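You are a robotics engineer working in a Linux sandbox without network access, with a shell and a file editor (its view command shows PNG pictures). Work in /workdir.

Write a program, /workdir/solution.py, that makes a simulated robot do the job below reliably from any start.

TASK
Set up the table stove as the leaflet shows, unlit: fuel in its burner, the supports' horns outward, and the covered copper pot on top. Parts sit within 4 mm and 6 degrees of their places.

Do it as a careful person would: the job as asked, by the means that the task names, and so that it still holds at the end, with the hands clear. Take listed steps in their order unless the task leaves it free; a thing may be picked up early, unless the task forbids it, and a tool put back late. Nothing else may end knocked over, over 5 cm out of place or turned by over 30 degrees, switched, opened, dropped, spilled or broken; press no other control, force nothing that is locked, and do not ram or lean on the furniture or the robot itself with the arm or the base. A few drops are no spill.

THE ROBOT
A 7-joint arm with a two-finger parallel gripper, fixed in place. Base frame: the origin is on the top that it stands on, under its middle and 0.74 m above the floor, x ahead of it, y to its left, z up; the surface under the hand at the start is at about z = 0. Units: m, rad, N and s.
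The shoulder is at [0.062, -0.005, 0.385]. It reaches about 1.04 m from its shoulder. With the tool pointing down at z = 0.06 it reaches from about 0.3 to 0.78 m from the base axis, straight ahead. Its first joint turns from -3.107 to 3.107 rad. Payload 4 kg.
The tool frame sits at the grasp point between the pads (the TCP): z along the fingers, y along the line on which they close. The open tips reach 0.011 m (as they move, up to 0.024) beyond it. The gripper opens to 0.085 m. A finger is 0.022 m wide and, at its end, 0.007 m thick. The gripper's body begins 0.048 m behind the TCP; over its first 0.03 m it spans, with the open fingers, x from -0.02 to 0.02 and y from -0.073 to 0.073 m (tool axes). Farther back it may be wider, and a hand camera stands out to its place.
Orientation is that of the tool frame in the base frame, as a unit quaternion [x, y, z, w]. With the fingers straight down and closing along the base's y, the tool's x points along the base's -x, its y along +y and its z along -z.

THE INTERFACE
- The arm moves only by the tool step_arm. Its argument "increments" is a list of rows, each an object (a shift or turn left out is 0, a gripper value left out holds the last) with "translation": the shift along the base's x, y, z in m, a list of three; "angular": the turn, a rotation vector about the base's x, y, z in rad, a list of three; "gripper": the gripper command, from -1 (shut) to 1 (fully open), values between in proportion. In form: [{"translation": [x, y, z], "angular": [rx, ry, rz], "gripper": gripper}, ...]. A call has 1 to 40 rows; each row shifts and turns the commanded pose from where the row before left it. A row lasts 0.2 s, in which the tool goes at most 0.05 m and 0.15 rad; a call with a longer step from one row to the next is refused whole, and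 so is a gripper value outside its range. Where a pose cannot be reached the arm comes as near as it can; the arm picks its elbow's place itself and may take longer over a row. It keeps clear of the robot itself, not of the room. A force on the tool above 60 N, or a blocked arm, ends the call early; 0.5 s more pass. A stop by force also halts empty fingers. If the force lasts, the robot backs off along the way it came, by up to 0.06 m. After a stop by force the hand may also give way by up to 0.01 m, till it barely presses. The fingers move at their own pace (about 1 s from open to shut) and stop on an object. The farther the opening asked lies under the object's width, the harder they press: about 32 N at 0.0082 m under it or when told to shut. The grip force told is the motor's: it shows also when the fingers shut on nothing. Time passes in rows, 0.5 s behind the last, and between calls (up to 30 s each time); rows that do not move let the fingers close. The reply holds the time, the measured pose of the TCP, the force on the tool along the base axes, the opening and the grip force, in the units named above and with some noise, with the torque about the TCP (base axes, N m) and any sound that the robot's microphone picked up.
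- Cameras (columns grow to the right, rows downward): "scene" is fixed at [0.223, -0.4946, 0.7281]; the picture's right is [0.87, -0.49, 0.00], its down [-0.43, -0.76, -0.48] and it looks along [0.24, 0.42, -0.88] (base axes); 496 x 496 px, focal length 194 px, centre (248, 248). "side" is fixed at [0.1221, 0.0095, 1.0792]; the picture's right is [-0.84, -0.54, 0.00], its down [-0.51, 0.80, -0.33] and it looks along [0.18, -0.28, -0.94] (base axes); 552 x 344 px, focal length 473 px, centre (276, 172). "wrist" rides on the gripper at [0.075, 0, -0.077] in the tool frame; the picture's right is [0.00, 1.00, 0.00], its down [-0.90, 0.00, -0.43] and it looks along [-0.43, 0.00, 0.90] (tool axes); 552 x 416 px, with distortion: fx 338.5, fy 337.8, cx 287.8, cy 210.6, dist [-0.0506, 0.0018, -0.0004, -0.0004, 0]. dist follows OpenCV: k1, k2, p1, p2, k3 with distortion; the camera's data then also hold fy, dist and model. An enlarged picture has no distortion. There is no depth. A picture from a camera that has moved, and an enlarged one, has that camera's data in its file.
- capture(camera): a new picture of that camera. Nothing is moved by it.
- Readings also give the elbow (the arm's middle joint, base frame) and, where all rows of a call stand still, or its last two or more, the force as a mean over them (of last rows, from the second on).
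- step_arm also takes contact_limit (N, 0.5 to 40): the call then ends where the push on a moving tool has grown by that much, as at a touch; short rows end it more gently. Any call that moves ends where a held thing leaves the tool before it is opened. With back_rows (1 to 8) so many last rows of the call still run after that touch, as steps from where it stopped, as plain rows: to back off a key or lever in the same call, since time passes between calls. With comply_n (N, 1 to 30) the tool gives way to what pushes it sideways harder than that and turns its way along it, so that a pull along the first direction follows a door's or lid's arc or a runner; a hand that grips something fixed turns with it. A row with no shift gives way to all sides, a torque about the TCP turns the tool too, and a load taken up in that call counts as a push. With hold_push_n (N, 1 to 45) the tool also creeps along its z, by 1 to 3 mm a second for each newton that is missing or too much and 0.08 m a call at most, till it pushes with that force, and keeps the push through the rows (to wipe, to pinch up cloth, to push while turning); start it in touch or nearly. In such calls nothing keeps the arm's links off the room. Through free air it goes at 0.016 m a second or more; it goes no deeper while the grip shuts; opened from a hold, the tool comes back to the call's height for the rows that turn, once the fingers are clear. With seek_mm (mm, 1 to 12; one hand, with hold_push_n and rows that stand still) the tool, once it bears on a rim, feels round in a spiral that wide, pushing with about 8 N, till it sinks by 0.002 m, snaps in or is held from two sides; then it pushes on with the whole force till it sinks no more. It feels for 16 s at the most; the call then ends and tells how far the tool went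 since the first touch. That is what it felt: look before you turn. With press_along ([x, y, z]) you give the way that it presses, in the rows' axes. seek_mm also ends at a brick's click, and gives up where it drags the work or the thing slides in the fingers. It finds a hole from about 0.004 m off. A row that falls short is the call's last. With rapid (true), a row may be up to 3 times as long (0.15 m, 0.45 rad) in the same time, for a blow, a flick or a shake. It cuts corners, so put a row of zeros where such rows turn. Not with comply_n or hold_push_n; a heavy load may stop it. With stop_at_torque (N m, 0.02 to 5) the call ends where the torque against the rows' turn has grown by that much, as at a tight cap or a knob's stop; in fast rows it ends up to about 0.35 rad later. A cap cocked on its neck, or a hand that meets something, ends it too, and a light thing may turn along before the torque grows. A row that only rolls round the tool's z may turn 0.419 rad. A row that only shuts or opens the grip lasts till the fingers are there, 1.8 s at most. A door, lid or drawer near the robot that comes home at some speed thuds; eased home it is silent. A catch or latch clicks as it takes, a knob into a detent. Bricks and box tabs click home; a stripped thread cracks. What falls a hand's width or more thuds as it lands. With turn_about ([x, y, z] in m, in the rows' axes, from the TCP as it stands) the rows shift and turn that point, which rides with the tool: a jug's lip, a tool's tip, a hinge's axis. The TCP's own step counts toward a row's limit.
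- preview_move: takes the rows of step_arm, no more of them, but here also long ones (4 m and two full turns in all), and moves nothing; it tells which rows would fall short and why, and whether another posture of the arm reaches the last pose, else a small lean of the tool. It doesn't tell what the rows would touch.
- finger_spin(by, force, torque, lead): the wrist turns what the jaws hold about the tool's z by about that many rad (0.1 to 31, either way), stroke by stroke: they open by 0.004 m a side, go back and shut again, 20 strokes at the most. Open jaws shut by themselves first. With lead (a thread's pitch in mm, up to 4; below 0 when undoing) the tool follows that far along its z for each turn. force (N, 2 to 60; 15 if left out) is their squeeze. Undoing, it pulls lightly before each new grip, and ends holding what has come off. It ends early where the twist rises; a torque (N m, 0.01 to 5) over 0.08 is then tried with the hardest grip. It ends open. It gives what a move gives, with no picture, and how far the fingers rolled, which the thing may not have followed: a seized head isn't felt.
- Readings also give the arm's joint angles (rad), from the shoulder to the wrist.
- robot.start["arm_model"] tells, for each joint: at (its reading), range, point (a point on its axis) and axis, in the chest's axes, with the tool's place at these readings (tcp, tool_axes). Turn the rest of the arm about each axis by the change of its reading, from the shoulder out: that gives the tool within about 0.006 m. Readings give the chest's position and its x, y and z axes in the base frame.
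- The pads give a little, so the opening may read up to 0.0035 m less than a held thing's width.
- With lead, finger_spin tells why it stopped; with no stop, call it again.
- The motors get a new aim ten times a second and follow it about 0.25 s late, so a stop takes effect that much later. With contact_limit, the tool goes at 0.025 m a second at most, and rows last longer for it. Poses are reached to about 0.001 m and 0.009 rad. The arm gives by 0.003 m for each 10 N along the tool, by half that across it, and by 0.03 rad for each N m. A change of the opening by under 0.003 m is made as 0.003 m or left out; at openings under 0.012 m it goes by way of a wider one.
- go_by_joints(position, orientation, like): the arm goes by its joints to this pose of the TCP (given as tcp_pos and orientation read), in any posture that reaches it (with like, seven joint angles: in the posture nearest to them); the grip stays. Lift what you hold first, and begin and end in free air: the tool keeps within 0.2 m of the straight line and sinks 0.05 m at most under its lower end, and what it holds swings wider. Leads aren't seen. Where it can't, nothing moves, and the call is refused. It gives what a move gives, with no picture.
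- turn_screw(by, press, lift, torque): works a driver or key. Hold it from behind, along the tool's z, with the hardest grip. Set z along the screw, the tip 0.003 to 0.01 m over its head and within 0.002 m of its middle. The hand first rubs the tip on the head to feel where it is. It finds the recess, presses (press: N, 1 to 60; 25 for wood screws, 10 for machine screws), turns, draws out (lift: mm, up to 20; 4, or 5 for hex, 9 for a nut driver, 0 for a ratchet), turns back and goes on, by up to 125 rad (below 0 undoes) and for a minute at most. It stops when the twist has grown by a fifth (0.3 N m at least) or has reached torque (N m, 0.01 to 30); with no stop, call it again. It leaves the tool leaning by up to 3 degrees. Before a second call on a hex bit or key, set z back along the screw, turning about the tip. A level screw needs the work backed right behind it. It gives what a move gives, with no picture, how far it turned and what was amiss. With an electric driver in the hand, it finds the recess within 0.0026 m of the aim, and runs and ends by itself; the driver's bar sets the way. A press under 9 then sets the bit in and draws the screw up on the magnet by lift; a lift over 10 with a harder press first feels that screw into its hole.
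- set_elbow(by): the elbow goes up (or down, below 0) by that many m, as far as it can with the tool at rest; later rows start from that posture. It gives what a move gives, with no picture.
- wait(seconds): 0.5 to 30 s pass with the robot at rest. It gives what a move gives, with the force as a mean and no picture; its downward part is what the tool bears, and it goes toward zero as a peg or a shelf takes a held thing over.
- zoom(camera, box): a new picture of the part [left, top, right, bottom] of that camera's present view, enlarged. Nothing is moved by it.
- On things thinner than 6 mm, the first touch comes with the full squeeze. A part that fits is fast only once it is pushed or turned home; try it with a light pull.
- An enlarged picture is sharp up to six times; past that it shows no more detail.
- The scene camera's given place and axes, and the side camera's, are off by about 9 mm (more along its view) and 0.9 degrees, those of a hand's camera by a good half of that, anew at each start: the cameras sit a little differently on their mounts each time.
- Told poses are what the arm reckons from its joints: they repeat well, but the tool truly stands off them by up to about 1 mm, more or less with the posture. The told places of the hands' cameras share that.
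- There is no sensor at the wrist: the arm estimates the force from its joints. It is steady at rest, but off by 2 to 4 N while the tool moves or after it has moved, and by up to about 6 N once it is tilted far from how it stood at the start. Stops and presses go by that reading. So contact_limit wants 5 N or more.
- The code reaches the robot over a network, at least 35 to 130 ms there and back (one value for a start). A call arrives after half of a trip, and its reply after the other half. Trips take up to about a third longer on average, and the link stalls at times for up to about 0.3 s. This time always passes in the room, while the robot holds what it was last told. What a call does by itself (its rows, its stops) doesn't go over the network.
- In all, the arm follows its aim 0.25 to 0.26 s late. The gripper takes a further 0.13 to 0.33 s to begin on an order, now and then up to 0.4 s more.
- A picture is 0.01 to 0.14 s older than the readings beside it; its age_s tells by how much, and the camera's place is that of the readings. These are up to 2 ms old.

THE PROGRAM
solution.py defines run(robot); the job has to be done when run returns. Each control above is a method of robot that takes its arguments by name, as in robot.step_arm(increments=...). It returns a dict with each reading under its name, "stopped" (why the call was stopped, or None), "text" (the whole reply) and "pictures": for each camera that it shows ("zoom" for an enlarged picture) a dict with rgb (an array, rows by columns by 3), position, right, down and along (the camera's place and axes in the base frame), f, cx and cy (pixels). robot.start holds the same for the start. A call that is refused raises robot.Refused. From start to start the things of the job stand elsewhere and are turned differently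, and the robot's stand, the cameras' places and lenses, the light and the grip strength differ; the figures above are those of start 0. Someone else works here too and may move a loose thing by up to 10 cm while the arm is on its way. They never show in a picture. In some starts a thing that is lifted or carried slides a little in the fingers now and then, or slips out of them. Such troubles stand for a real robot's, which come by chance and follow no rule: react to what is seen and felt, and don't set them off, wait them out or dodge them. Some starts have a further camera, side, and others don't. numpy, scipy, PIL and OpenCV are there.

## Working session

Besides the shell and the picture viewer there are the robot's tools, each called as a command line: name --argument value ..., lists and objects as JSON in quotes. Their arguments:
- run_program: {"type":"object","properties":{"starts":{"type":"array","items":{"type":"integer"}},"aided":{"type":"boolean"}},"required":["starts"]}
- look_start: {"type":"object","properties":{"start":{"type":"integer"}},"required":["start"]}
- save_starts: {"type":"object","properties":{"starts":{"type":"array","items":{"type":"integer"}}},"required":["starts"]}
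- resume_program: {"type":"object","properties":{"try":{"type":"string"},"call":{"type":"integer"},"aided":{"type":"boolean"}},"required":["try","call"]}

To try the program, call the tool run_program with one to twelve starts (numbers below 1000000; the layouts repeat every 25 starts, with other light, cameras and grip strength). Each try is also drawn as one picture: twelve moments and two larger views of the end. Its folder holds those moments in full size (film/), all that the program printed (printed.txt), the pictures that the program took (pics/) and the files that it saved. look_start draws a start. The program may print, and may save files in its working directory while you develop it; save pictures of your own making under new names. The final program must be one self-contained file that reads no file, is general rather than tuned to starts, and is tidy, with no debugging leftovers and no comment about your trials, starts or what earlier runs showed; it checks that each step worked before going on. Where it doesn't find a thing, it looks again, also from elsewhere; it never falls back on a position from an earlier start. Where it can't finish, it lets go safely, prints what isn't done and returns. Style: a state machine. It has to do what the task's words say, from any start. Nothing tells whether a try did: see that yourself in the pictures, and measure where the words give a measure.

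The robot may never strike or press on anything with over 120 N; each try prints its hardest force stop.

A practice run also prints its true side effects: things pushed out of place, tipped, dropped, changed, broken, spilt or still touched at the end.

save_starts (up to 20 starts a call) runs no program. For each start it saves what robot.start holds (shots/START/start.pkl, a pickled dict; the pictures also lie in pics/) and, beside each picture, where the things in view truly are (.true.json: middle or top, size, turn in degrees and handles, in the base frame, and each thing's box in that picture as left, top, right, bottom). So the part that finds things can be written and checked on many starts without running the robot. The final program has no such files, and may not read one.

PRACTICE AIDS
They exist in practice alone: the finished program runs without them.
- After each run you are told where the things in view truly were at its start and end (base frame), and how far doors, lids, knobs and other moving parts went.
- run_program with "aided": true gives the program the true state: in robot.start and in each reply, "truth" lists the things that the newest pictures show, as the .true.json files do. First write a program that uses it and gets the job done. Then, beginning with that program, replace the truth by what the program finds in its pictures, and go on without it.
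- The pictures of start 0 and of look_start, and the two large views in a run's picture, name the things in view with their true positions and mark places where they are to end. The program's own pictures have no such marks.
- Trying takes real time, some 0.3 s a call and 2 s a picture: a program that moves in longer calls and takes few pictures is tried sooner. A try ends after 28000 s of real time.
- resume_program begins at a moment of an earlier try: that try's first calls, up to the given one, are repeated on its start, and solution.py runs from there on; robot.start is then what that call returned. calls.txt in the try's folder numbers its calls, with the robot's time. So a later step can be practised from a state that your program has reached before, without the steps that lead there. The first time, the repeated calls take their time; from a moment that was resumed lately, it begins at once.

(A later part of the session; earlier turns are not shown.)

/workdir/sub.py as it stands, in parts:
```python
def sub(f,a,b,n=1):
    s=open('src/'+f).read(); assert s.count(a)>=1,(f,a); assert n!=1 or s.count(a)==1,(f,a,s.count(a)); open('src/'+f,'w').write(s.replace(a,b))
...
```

```bash
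cd /workdir; sed -n 1,300p src/f_job.py
```

```text
# ---------------------------------------------------------------- the job

PATIENCE = 20


class Job:
    """The state machine. Each state is a method that returns the next one."""

    def __init__(self, robot):
        self.arm = Arm(robot)
        self.camera = inverse(self.arm.pose) @ told_pose(robot.start['pictures']['wrist'])
        self.fixed_cameras = [name for name in robot.start['pictures'] if name != 'wrist']
        self.ahead = azimuth(self.arm.pose[:3, 3])
        self.table, self.views = None, []
        self.stand = Thing(STAND, UPRIGHT)
        self.fixtures = [self.stand, Thing(POST, at(-48, 172))]
        self.stove = self.rack = self.leaflet = None
        self.loose, self.bare_spots = {}, []
        self.full_slots, self.taken_seats = list(RACK_SLOTS), []
        self.steps = list(STEPS)
        self.centre = np.eye(4)
        self.part = self.hold = self.last_seen = None
        self.setbacks = self.misses = 0
        self.barred = []

    def run(self):
        state, last_resorts = self.survey, iter([self.put_aside, self.let_down, self.back_off])
        while state:
            try:
                state = state()
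            except (Trouble, ValueError, self.arm.robot.Refused) as trouble:
                print(f'{state.__name__}: {trouble}')
                self.setbacks += getattr(trouble, 'weight', 1)
                state = self.recover if self.setbacks < PATIENCE else next(last_resorts, None)
        print('Not done: ' + ', '.join(step.shape.name for step in self.steps) if self.steps else 'The stove is set up.')

    # ------------------------------------------------------------ what is known of the room

    @property
    def step(self):
        return self.steps[0]

    @property
    def from_rack(self):
        """Whether the step's part still stands in the holder."""
        return self.step.shape is SUPPORT and len(self.full_slots) == sum(step.shape is SUPPORT for step in self.steps)

    @property
    def source(self):
        """The thing that the step's part is, or stands in."""
        return self.rack if self.from_rack else self.loose.get(self.step.shape)

    @source.setter
    def source(self, thing):
        if self.from_rack:
            self.rack = thing
        else:
            self.loose[self.step.shape] = thing

    def movables(self, *but):
        return [thing for thing in (self.rack, *self.loose.values()) if thing and thing not in but]

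    def things(self, *but):
        return [thing for thing in (*self.fixtures, self.stove) if thing and thing not in but] + self.movables(*but)

    def others(self, thing):
        """All that may hide a thing, the part in the hand included."""
        held = [self.part] if self.hold is not None and thing is not self.part else []
        return self.things(thing) + held

    def seats(self):
        """The part's poses on the stove that will do and are still free."""
        return [seat for seat in self.step.seats if all(seat is not taken for taken in self.taken_seats)]

    def seat_of(self, part):
        """The seat in which the part sits, if there is one."""
        pose, turning = inverse(self.stove.pose) @ part.pose, 5 if part.shape.period else 9
        return next((seat for seat in self.seats()
                     if alike(pose, seat, 3.5, turning * DEG) and pose[2, 2] > np.cos(5 * DEG)), None)

    def table_spot(self, point, margin):
        """The nearest spot of the table that lies this far in from its edges."""
        inset = np.array([margin, margin, 0])
        seen = np.clip(apply(inverse(self.leaflet.pose), point), TABLE_LOW + inset, TABLE_HIGH - inset)
        return apply(self.leaflet.pose, seen)

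    def is_on_table(self, point, margin=0):
        return length((self.table_spot(point, margin) - point)[:2]) < 1

    def joints_at(self, pose):
        """The joints for a pose, unless the elbow has no room there or the arm has been stopped on its way to it."""
        joints = posture(pose)
        if joints is None or any(alike(pose, other, 80, 0.6) for other in self.barred):
            return None
        return joints if clearance(elbow_points(joints), self.fixtures) > 15 else None

    def tool_points(self):
        points = hand_points(round(self.arm.width))
        if self.hold is None:
            return points
        return np.vstack([points, apply(self.hold, self.part.shape.corners[::3])])

    def is_gripping(self):
        return self.arm.squeeze > 5 and abs(self.arm.width - self.step.width) < min(3.5, self.step.width / 2)

    def height_over(self, target):
        return (self.arm.pose @ self.hold - target)[2, 3]

    # ------------------------------------------------------------ moving

    def travel(self, goal):
        floor = 110 if self.hold is None else 72
        route = plan_route(self.arm, goal, self.tool_points(), self.things(), floor)
        if route is None:
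            raise Trouble('no clear way')
        for pose in route:
            self.arm.swing(pose)
            self.mind_grip()
            if self.arm.stopped:
                self.barred += [pose, goal]
                raise Trouble(self.arm.stopped, 6)

    def slide(self, goal, pace=15.0):
        self.arm.slide(goal, pace)
        if self.arm.stopped:
            raise Trouble(self.arm.stopped)
        self.mind_grip()

    def mind_grip(self):
        if self.hold is not None and not self.is_gripping():
            raise Trouble(f'the {self.step.shape.name} has slipped')

    def lower(self, depth, push):
        self.arm.slide(at(z=-depth) @ self.arm.pose, pace=3, contact_limit=push)

    def let_go(self):
        self.last_seen, self.hold = apply(self.arm.pose @ self.hold, self.part.shape.middle), None
        self.arm.grip(self.step.opening)
        self.slide(self.arm.pose @ at(z=-APPROACH))

    def put_down(self):
        """Leaves the held part on a bare spot of the table."""
        rest, _ = self.plan_rest(self.hold, self.arm.joints, self.things(), 8)
        if rest is None:
            raise Trouble(f'no place to put the {self.step.shape.name} down')
        self.travel(at(z=45) @ rest @ inverse(self.hold))
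        self.lower(52, 8)
        self.source = Thing(self.step.shape, rest)
        self.let_go()

    # ------------------------------------------------------------ looking

    def look(self):
        view = View(self.arm.picture('wrist'), self.table, self.arm.pose, self.camera, self.arm.width)
        if self.table is None:
            self.table = view.table
        self.views = self.views[-11:] + [view]
        if self.hold is not None:
            self.part.pose = self.arm.pose @ self.hold
        return view

    def look_at(self, target, distance, spin=None, slant=0):
        """A picture of a point. In degrees, `spin` asks for the camera's side from straight outward, `slant` from plumb."""
        options, things = [], self.things()
        for own_spin, own_slant in itertools.product(range(-150, 151, 30), (-25, -13, 0, 13, 25, 37)):
            turned = facing(azimuth(target) + own_spin * DEG, (CAMERA_LEAN - own_slant) * DEG)
            camera = turned @ self.camera
            pose = at(*(target - distance * (camera[:3, 2] - 0.08 * camera[:3, 1]) - camera[:3, 3])) @ turned
            joints = self.joints_at(pose)
            if joints is not None:
                cost = 0.5 * np.abs(joints - self.arm.joints).max() if spin is None else abs(own_spin - spin) / 30
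                hidden = clearance(target - np.outer(np.arange(35, distance, 8), camera[:3, 2]), things) < 6
                options.append((cost + abs(own_slant - slant) / 12 + 2 * abs(joints[2]) + (joints[5] < 0) + 2.5 * hidden, pose))
        pose, _ = cheapest(options, lambda pose: tightness(clearance(apply(pose, self.tool_points()), things), 30), 4)
        if pose is None:
            raise Trouble('no place to look from')
        self.travel(pose)
        return self.look()

    def best_detection(self, views, shape, rest, centre, reach, but=None):
        best, others = (GOOD, None), self.others(but)
        for view in views:
            quality, thing = detect(view, shape, rest, others, centre, reach)
            if quality > best[0]:
                best = quality, thing
                if quality > SURE and view.share_in_sight(thing, others) > 0.95:
                    break
        return best[1]

    def confirm(self, view, thing):
        """Whether a resting thing is seen at or near its place, which is then corrected."""
        turns = (0, 180) if thing is self.rack or thing.shape is SUPPORT else (0,)
        trials = [(Thing(thing.shape, thing.pose @ turn(z=angle * DEG)), 0.03 * (angle == 180)) for angle in turns]
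        quality, trial = max(((settle(view, trial, self.others(thing), 6) - doubt, trial) for trial, doubt in trials), key=first)
        if quality < GOOD:
            moved = self.best_detection([view], thing.shape, thing.pose, thing.middle, 140, thing)
            trial = moved or (trial if view.edge_match(trial, self.others(thing)) > LIKELY else None)
        if trial:
            thing.pose = trial.pose
        return trial is not None

    def review(self, view, *but):
        """Follows those things in the view that have been moved."""
        for thing in self.movables(*but):
            if view.share_in_sight(thing, self.others(thing)) > 0.6:
                self.confirm(view, thing)

    def sightings(self, view, centre, reach):
        """What may be the step's source in a view: on the table, on the stove or in a slot. The likeliest comes first."""
        shape, things, found = rack_with(self.full_slots) if self.from_rack else self.step.shape, self.things(), []
        poses = rests(shape, 0)
        if not self.from_rack:
            nooks = [self.stove.pose @ seat for seat in self.seats()[:4 if shape.period else 1]]
            poses += rests(shape, PLATE_TOP) + [at(z=nooks[0][2, 3] + self.step.caught)]
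            if shape is SUPPORT and self.rack:
                nooks += [self.rack.pose @ slot for slot in RACK_SLOTS if all(slot is not full for full in self.full_slots)]
            found += [(settle(view, thing, things, 4), thing) for thing in (Thing(shape, nook) for nook in nooks)]
        table = apply(self.leaflet.pose, box_points(TABLE_LOW + [15, 15, 0], TABLE_HIGH, 60))
        new = suspects(view, view.novelty(shape.material, table, [self.stand, self.leaflet]), shape, centre, reach)
        for resting in (Thing(shape, pose) for pose in poses):
            spots = [] if shape is SUPPORT else candidates(view, resting, centre, reach, 3)
            spots += [view.in_line(spot, resting.middle[2]) for spot in new]
            spots = [spot for spot in spots if self.is_on_table(spot)
                     and (resting.bottom < 1 or length((spot - self.stove.middle)[:2]) < 110)]
            found.append(examine(view, shape, resting.pose, things, spots, 0.5))
        return sorted(((quality, view, thing) for quality, thing in found if quality > FAINT), key=first, reverse=True)

    def inspect(self, view, centre, reach):
        """Looks closely, from two sides, at what is likeliest to be the step's source. Gives that source, if it is."""
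        known = [self.stove, *self.movables()]
        views = [view.muting(known)]
        seen = self.sightings(views[0], centre, reach)
        if not seen:
            return None
        spot = seen[0][2].middle
        for spin in np.array([60, -60]) * np.sign(self.arm.joints[6]):
            views.append(self.look_at(spot, 260, spin, 37).muting(known))
            seen += self.sightings(views[-1], spot, 70)
        found = locate(views, sorted(seen, key=first, reverse=True)[:8], self.things())
        quality, thing = max(found, key=lambda entry: entry[0] * (1 + 0.05 * entry[1].pose[2, 2]))
        self.debug = found
        expected = self.last_seen is not None and length(thing.middle - self.last_seen) < 250
        return thing if quality > (LIKELY if expected else GOOD) else None

    def measure_hold(self, view):
        """Fits the part in the hand, where it may have slid or swung between the pads. Tells how well it matches."""
        pads = self.arm.pose @ at(z=tip_reach(self.arm.width) - 10)
        behind = [thing for thing in (self.stove, self.rack) if thing]
        match = fit_held(view.muting(behind, self.part), self.part, self.others(self.part), pads, self.step.wall)
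        self.hold = inverse(self.arm.pose) @ self.part.pose
        return match

    def see_stove(self, view):
        """Where the stove appears in this view; the small errors that the picture has, it has for a held part, too."""
        seen, others = Thing(self.stove.shape, self.stove.pose), self.others(self.stove)
        fit([view], seen, others, seen.pose @ at(z=PLATE_TOP), [2, 2, 1, 0.004, 0.004, 0.01])
        if view.edge_match(seen, others) < FAIR:
            self.confirm(self.look_at(self.stove.middle, 420), self.stove)
            self.stove.pose = turned_like(self.stove.pose, seen.pose)
            raise Trouble('the stove is not where it was')
        return seen.pose

    # ------------------------------------------------------------ planning

    def choose_grasp(self, part):
        """The best grasp with which the part can be set in its place, or else stood upright, or else laid down anew."""
        aims = self.plan_place, functools.partial(self.plan_rest, upright=True), self.plan_rest
        for plan_next, step in itertools.product(aims, (BY_EDGES, BY_FACES) if part.shape is SUPPORT else (self.step,)):
            self.steps[0] = step
            grasp = self.plan_grasp(part, plan_next)
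            if grasp is not None:
                return grasp
        return None

    def plan_grasp(self, part, plan_next):
        step, things, others = self.step, self.things(), self.things(self.source)
        options = []
        for grasp in grasps(step, step.tilts, step.pinch) if part.pose[2, 2] > 0.85 else fallen_grasps(step, part):
            pose = part.pose @ grasp
            joints = self.joints_at(pose)
            if joints is not None:
                end_on = part.shape is SUPPORT and unit((grasp @ self.camera)[:3, 3] - [0, 0, step.pinch])[2] > np.cos(15 * DEG)
                options.append((awkwardness(pose, joints, self.arm.joints) + 4 * end_on, grasp))

        def rate(grasp):
            pose = part.pose @ grasp
            way = along_way(hand_points(round(step.opening)), pose @ at(z=-APPROACH), pose)
            if posture(pose @ at(z=-APPROACH)) is None or posture(at(z=60) @ pose) is None or clearance(way, things).min() < 1.5:
                return np.inf
            return tightness(clearance(way, others).min(), 1.5) + plan_next(inverse(grasp), posture(pose), others, 2)[1]

        return cheapest(options, rate, 14)[0]

    def plan_drag(self, part):
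        """Where to press on the part, and the shift that takes it into the open."""
        others, options = self.things(part), []
        shifts = [(cost, shift) for cost, shift in ways_out(part, others) if self.is_on_table(part.middle + shift, 60)]
        for cost, pose in touches(part):
```

```bash
cd /workdir; sed -n 300,600p src/f_job.py
```

```text
        for cost, pose in touches(part):
            joints = self.joints_at(pose)
            if joints is not None and clearance(apply(pose, hand_points(0)), others) > 1:
                cost += awkwardness(pose, joints, self.arm.joints)
                options += [(cost + further, (pose, shift)) for further, shift in shifts]

        def rate(option):
            pose, shift = option
            ends = [at(z=45) @ pose, at(*shift) @ pose, at(*shift) @ at(z=45) @ pose]
            if any(posture(end) is None for end in ends):
                return np.inf
            return tightness(min(clearance(along_way(hand_points(0), pose, end), others).min() for end in ends), 1)

        return cheapest(options, rate, 8)[0]

    def plan_release(self, places, rise, hold, joints_before, things, enough):
        """The best of several places, each given with its cost, for a part that comes down from `rise` above it."""
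        options, least = [], 1 if self.hold is None else -1
        for cost, place in places:
            pose = place @ inverse(hold)
            joints = self.joints_at(pose) if pose[2, 2] < -0.3 else None
            if joints is not None:
                options.append((cost + awkwardness(pose, joints, joints_before), place))

        def rate(place):
            pose = place @ inverse(hold)
            above, behind = at(z=rise) @ pose, pose @ at(z=-APPROACH)
            if posture(above) is None or posture(behind) is None:
                return np.inf
            ways = [along_way(hand_points(round(self.step.width)), above, pose),
                    along_way(hand_points(round(self.step.opening)), behind, pose)]
            return tightness(clearance(np.vstack(ways), things).min(), least)

        return cheapest(options, rate, enough)

    def plan_place(self, hold, joints_before, things, enough):
        places = [(0, self.stove.pose @ seat) for seat in self.seats()]
        return self.plan_release(places, self.step.entry + 30, hold, joints_before, things, enough)

    def plan_rest(self, hold, joints_before, things, enough, upright=False):
        shape = self.step.shape
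        spots = [spot for spot in self.bare_spots[-4:]
                 if all(thing.distance(spot + circle(shape.reach, 12, 10)[:, :3]).min() > 8 for thing in things)]
        places = resting_places(shape, rests(shape, 0)[:1 if upright else None], hold, spots)
        return self.plan_release(places, 45, hold, joints_before, things, enough)

    # ------------------------------------------------------------ states

    def survey(self):
        """Finds the base, and looks over the table to both sides of it."""
        side, ahead = 90 * np.sign(self.arm.joints[6]), self.ahead + (0, -0.6, 0.6)[self.setbacks % 3]
        self.stove = None
        views = [self.look_at(around_arm(450, ahead), 600, side)]
        views += [View(self.arm.picture(name)) for name in self.fixed_cameras]
        quality, base = max((detect(view, BASE, UPRIGHT, self.things(), around_arm(400, ahead), 600) for view in views), key=first)
        if quality < FAIR:
            raise Trouble('the stove base is not to be seen')
        self.stove = base
        angles = azimuth(base.middle) + np.array([-0.6, 0, 0.6])
        for angle in angles if angles[1] > ahead else angles[::-1]:
            self.look_at(around_arm(450, angle), 600, side)
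        return self.measure

    def measure(self):
        """Learns from the base how the camera truly sits on the hand, then finds the leaflet and the parts."""
        side = np.sign(self.arm.joints[6])
        base, close = self.stove, []
        for spin, slant in ((90, 0), (30, 25), (-30, 0), (-120, 25)):
            view = self.look_at(base.middle, 270, side * spin, slant)
            _, seen = detect(view, BASE, UPRIGHT, [], base.middle, 130)
            if seen is None:
                raise Trouble('the stove base is not where it was')
            seen.pose = turned_like(seen.pose, base.pose)
            trials = [fit([view], Thing(BASE, at(*(lift * unit(view.eye - seen.middle))) @ seen.pose), [], at(*seen.middle),
                          [8, 8, 8, 0.01, 0.01, 0.04], (12, 8, 5, 3, 2)) for lift in (-16, 0, 16)]
            best = max(trials, key=lambda trial: view.edge_match(trial, []))
            if not close:
                base.pose = seen.pose
            view.pose = base.pose @ inverse(best.pose) @ view.pose
            close.append(view)
        camera = calibrate(close, base, self.camera)
        if min(view.edge_match(base, []) for view in close) < GOOD:
            raise Trouble('the views of the base disagree')
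        self.camera = camera
        for view in self.views:
            view.pose = view.tool @ camera
        self.leaflet = detect_leaflet(self.views, base)
        if self.leaflet is None:
            raise Trouble('the leaflet is not to be seen')
        self.fixtures += [self.leaflet, Thing(WALLS, self.leaflet.pose)]
        base.pose = turned_like(base.pose, self.leaflet.pose)
        for shape in (POT, LID, RING, SPREADER, CUP, BLOCK):
            self.loose[shape] = self.best_detection(self.views, shape, UPRIGHT, base.middle, 620)
        self.rack = self.best_detection(self.views, rack_with(self.full_slots), UPRIGHT, base.middle, 450)
        return self.choose

    def choose(self):
        if not self.steps:
            return self.finish
        return self.pick if self.source else self.find

    def find(self):
        """Looks for the step's part: round the place where it was last, then all over the table."""
        spins = np.roll([90, 0, -90, 60, -30], -self.setbacks) * np.sign(self.arm.joints[6])
        lookouts = [] if self.last_seen is None else [(self.last_seen, 380, spin) for spin in spins[:2]]
        lookouts += [(around_arm(420, azimuth(self.stove.middle) + angle), 520, spins[0]) for angle in (0, 0.55, 1, -0.55, -1)]
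        self.arm.grip(OPEN)
        for target, distance, spin in lookouts:
            view = self.look_at(self.table_spot(target, 120), distance, spin)
            self.review(view)
            thing = self.inspect(view, target, distance)
            if thing and not self.from_rack and self.seat_of(thing) is not None:
                self.part = thing
                return self.tick_off
            if thing:
                self.source = thing
                return self.pick
        raise Trouble(f'the {self.step.shape.name} is not to be seen', 6)

    def drag(self):
        """Draws a part that the fingers can't get round into the open, with their shut tips pressed on it."""
        part = self.source
        plan = None if self.from_rack else self.plan_drag(part)
        if plan is None:
            self.source = None
            raise Trouble(f'no way to take the {self.step.shape.name}', 6)
        pose, shift = plan
        self.arm.grip(0)
        self.travel(at(z=45) @ pose)
        self.source, self.last_seen = None, part.middle + shift
        self.lower(49, 8)
        self.arm.slide(at(*shift) @ self.arm.pose, pace=4, hold_push_n=8, press_along=[0, 0, -1])
        self.slide(at(z=45) @ self.arm.pose)
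        raise Trouble(f'the {self.step.shape.name} had to be drawn into the open')

    def pick(self):
        """Brings the open fingers round the part, following it by sight, then grips and lifts it."""
        source, from_rack = self.source, self.from_rack
        for _ in range(4):
            slot = min(self.full_slots, key=lambda slot: length((source.pose @ slot)[:2, 3])) if from_rack else UPRIGHT
            other_slots = [other for other in self.full_slots if other is not slot]
            part, self.last_seen = Thing(self.step.shape, source.pose @ slot), source.middle
            grasp, step = self.choose_grasp(part), self.step
            if grasp is None:
                return self.drag
            self.arm.grip(step.opening)
            planned = part.pose @ grasp
            self.travel(planned @ at(z=-APPROACH))
            view = self.look()
            if not self.confirm(view, source):
                self.source = None
                raise Trouble(f'the {step.shape.name} is not where it was')
            self.review(view, source)
            part.pose = source.pose @ slot
            beside = [Thing(rack_with(other_slots), source.pose)] if from_rack else self.things(source)
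            if step.shape is SUPPORT and part.pose[2, 2] > 0.85:
                fit([view], part, beside, part.pose, [1, 1, 0, 0.015, 0.005, 0.015], (4, 3, 2))
            pose = part.pose @ grasp
            way = along_way(hand_points(round(step.opening)), pose @ at(z=-APPROACH), pose)
            if alike(pose, planned, 12, 9 * DEG) and clearance(way, self.things()).min() > 0.5:
                break
        else:
            raise Trouble(f'no steady sight of the {step.shape.name}')
        self.slide(pose @ at(z=15 - APPROACH))
        self.arm.slide(pose, pace=5, contact_limit=10)
        if not alike(self.arm.pose, pose, 4, 3 * DEG):
            raise Trouble(f'the fingers do not get round the {step.shape.name}')
        view = self.look()
        fit([view], part, beside, at(*part.middle), [1, 1, 0, 0, 0, 0.005])
        self.debug = view.edge_match(part, beside), inverse(pose) @ part.pose @ grasp
        if view.edge_match(part, beside) < POOR:
            raise Trouble(f'the {step.shape.name} is not between the fingers')
        self.arm.grip(0)
        if not self.is_gripping():
            raise Trouble(f'the fingers missed the {step.shape.name}')
        if from_rack:
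            self.full_slots, self.rack.shape = other_slots, rack_with(other_slots)
        else:
            self.source = None
        if part.bottom < 3:
            self.bare_spots.append(part.middle * [1, 1, 0])
        x, _, z = (inverse(self.arm.pose) @ part.pose @ grasp)[:3, 3]
        self.part, self.hold, self.misses = part, at(x, 0, z) @ inverse(grasp), 0
        self.slide(at(z=35) @ self.arm.pose, pace=10)
        self.measure_hold(self.look())
        return self.place

    def place(self):
        """Carries the part over its seat, lines it up by sight and lowers it by touch."""
        step = self.step
        seat, _ = self.plan_place(self.hold, self.arm.joints, self.things(), 5)
        if seat is None or self.misses == len(NUDGES):
            return self.regrasp
        seat = self.centre @ inverse(self.stove.pose) @ seat
        self.travel(at(z=step.entry + 28) @ self.stove.pose @ seat @ inverse(self.hold))
        for height in (12, 7):
            view, hold = self.look(), self.hold
            if self.measure_hold(view) < POOR:
                return self.regrasp
            if not alike(hold, self.hold, 4, 4 * DEG):
                raise Trouble(f'the {step.shape.name} has shifted in the fingers')
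            nudge = NUDGES[self.misses] * unit(np.cross(self.arm.pose[:3, 1], [0, 0, 1]))
            target = at(*nudge) @ self.see_stove(view) @ seat
            self.slide(at(z=step.entry + height) @ target @ inverse(self.hold), pace=8)
        for height in (4, 3, 2, 2):
            self.slide(at(z=step.entry + height) @ target @ inverse(self.hold), pace=8)
            if length((self.arm.pose @ self.hold - target)[:2, 3]) < step.play:
                break
        for push in (9, 14):
            aim = min(self.height_over(target), 0) - 4
            self.lower(self.height_over(target) - aim, push)
            self.mind_grip()
            if aim + 1.5 < self.height_over(target) < 2:
                break
        if self.height_over(target) > step.caught:
            self.misses += 1
            raise Trouble(f'the {step.shape.name} stops {self.height_over(target):.0f} mm short', 0.5)
        self.part.pose = self.stove.pose @ seat
        self.let_go()
        return self.check

    def regrasp(self):
        self.put_down()
        raise Trouble(f'the {self.step.shape.name} has to be taken anew')

    def check(self):
        """Sees whether the part that was let go sits in its place."""
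        step, view = self.step, self.look()
        seat = inverse(self.stove.pose) @ self.part.pose
        both = Thing(self.stove.shape.plus(step.shape, seat), self.stove.pose)
        fit([view], both, self.things(self.stove), both.pose @ at(z=PLATE_TOP), [2, 2, 1, 0.004, 0.004, 0.01])
        others = [Thing(self.stove.shape, both.pose), *self.things(self.stove)]
        trials = [Thing(step.shape, both.pose @ seat @ way) for way in (UPRIGHT, HALF_TURN)[:1 + (step.shape is SUPPORT)]]
        seen = max((fit([view], trial, others, trial.pose, [2, 2, 0.5, 0.02, 0.02, 0.03]) for trial in trials),
                   key=lambda trial: view.edge_match(trial, others))
        if step.shape is POT and not find_handles(view, seen, others):
            raise Trouble("the pot's handles are not to be seen")
        self.part.pose = self.stove.pose @ inverse(both.pose) @ seen.pose
        self.debug = inverse(both.pose @ seat) @ seen.pose, view.edge_match(seen, others), view.colour_match(seen, others)[0]
        if view.edge_match(seen, others) < FAIR or self.seat_of(self.part) is None:
            raise Trouble(f'the {step.shape.name} is not in its place')
        return self.tick_off

    def tick_off(self):
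        """Counts the part to the stove. Pot and lid go half way from the stove's middle to that of the part under them."""
        shape, seat = self.step.shape, self.seat_of(self.part)
        shift = (inverse(self.stove.pose) @ self.part.pose - seat)[:2, 3]
        self.stove.shape = self.stove.shape.plus(shape, at(*shift) @ seat)
        self.centre = at(*shift / 2) if shape in (RING, POT) else np.eye(4)
        self.taken_seats.append(seat)
        print(f'{shape.name}: in place')
        self.steps.pop(0)
        self.last_seen, self.setbacks = None, 0
        return self.choose

    def recover(self):
        """Gets clear after a setback, and takes the job up again where it stands."""
        if self.leaflet is None:
            return self.survey
        if self.hold is not None and self.is_gripping():
            self.slide(at(z=25) @ self.arm.pose)
            return self.place
        self.back_off()
        return self.choose

    def back_off(self):
        if self.hold is not None:
            self.last_seen, self.hold = apply(self.arm.pose @ self.hold, self.part.shape.middle), None
        if self.steps:
            self.arm.grip(self.step.opening)
        if clearance(apply(self.arm.pose, self.tool_points()), self.things()) < 35:
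            self.slide(self.arm.pose @ at(z=-50))

    def put_aside(self):
        """Gives up, and leaves what the hand holds on a bare spot."""
        if self.hold is not None and self.is_gripping():
            self.slide(at(z=25) @ self.arm.pose)
            self.put_down()
        return self.back_off

    def let_down(self):
        """Gives up, and sets what the hand holds down where it is."""
        if self.hold is not None and self.is_gripping():
            self.lower(Thing(self.part.shape, self.arm.pose @ self.hold).bottom + 5, 8)
            self.let_go()
        return self.back_off

    def finish(self):
        self.slide(at(z=60) @ self.arm.pose)


def run(robot):
    Job(robot).run()
```

```bash
cd /workdir; cp -r src src_018b; python3 - <<'E'
from sub import *
import re
for f in ('d_vision','f_job'):
    p=f'src/{f}.py'; s=open(p).read()
    s=re.sub(r'^( +(?:self\.debug|fit_held\.log|find_handles\.log) = .*)$',r'\1  # DEV',s,flags=re.M)
    open(p,'w').write(s)
E
cat > build.sh <<'E'
#!/bin/bash
# build.sh [dev|final]: joins src/*.py into prog.py (for offline tests) and solution.py
cd /workdir; cat src/*.py > prog.py
if [ "$1" = dev ]; then cat prog.py devtail.py > solution.py; elif [ "$1" = final ]; then grep -v '# DEV$' prog.py > solution.py; fi
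E
grep -n '# DEV' src/*.py | cut -c1-110
sed -i 's/^DROPS=.*/DROPS={}/' devtail.py; ./build.sh dev; python3 -c "import solution"; cat sub.py notes.py; ls runs | tail -3
```

```text
src/d_vision.py:400:    fit_held.log = kept, slid, moved  # DEV
src/d_vision.py:413:    find_handles.log = scores  # DEV
src/f_job.py:243:        self.debug = found  # DEV
src/f_job.py:469:        self.debug = view.edge_match(part, beside), inverse(pose) @ part.pose @ grasp  # DEV
src/f_job.py:538:        self.debug = inverse(both.pose @ seat) @ seen.pose, view.edge_match(seen, others), vi
def sub(f,a,b,n=1):
    s=open('src/'+f).read(); assert s.count(a)>=1,(f,a); assert n!=1 or s.count(a)==1,(f,a,s.count(a)); open('src/'+f,'w').write(s.replace(a,b))
def between(f,a,b,new):
    s=open('src/'+f).read(); i=s.index(a); j=s.index(b,i); open('src/'+f,'w').write(s[:i]+new+s[j:])
"nt.py RUN..: the notable lines of the notes"
import sys,re,ast
for r in sys.argv[1:]:
    print('==',r); P=[];C=[];H=[];S=[]
    for l in open(r+'/notes.txt').read().split('\n'):
        m=re.search(r'\[[^\]]*\]',l)
        v=ast.literal_eval(m.group(0)) if m and ',' in m.group(0) and 'found' not in l else None
        if ' hold ' in l:
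            q=float(l.split("q ")[1].split()[0]); H.append(q)
            if max(map(abs,v))>1.5 or q<.45: print(l)
        elif l.startswith('   stove'):
            q=float(l.split('q ')[1]); S.append(q)
            if max(map(abs,v))>1.3 or q<.5: print(l)
        elif ' at [' in l:
            if max(abs(v[0]),abs(v[1]))>1.5 or v[2]<-2.5: print(l)
        elif ' check ' in l:
            C.append(l.split('] [')[1][:-1].split()[0])
            if max(map(abs,v))>1.6: print(l)
        elif ' picked ' in l:
            P.append(l.split(' [')[0].split()[-1])
            if max(map(abs,v))>1.6: print(l)
        elif 'touch' in l or l.endswith('in place'): pass
        else: print(l[:170])
    print(' pick',' '.join(P),'\n check',' '.join(C),'\n hold min',min(H or [0]),'stove min',min(S or [0]))
018_start242
018_start244
018_start248
```

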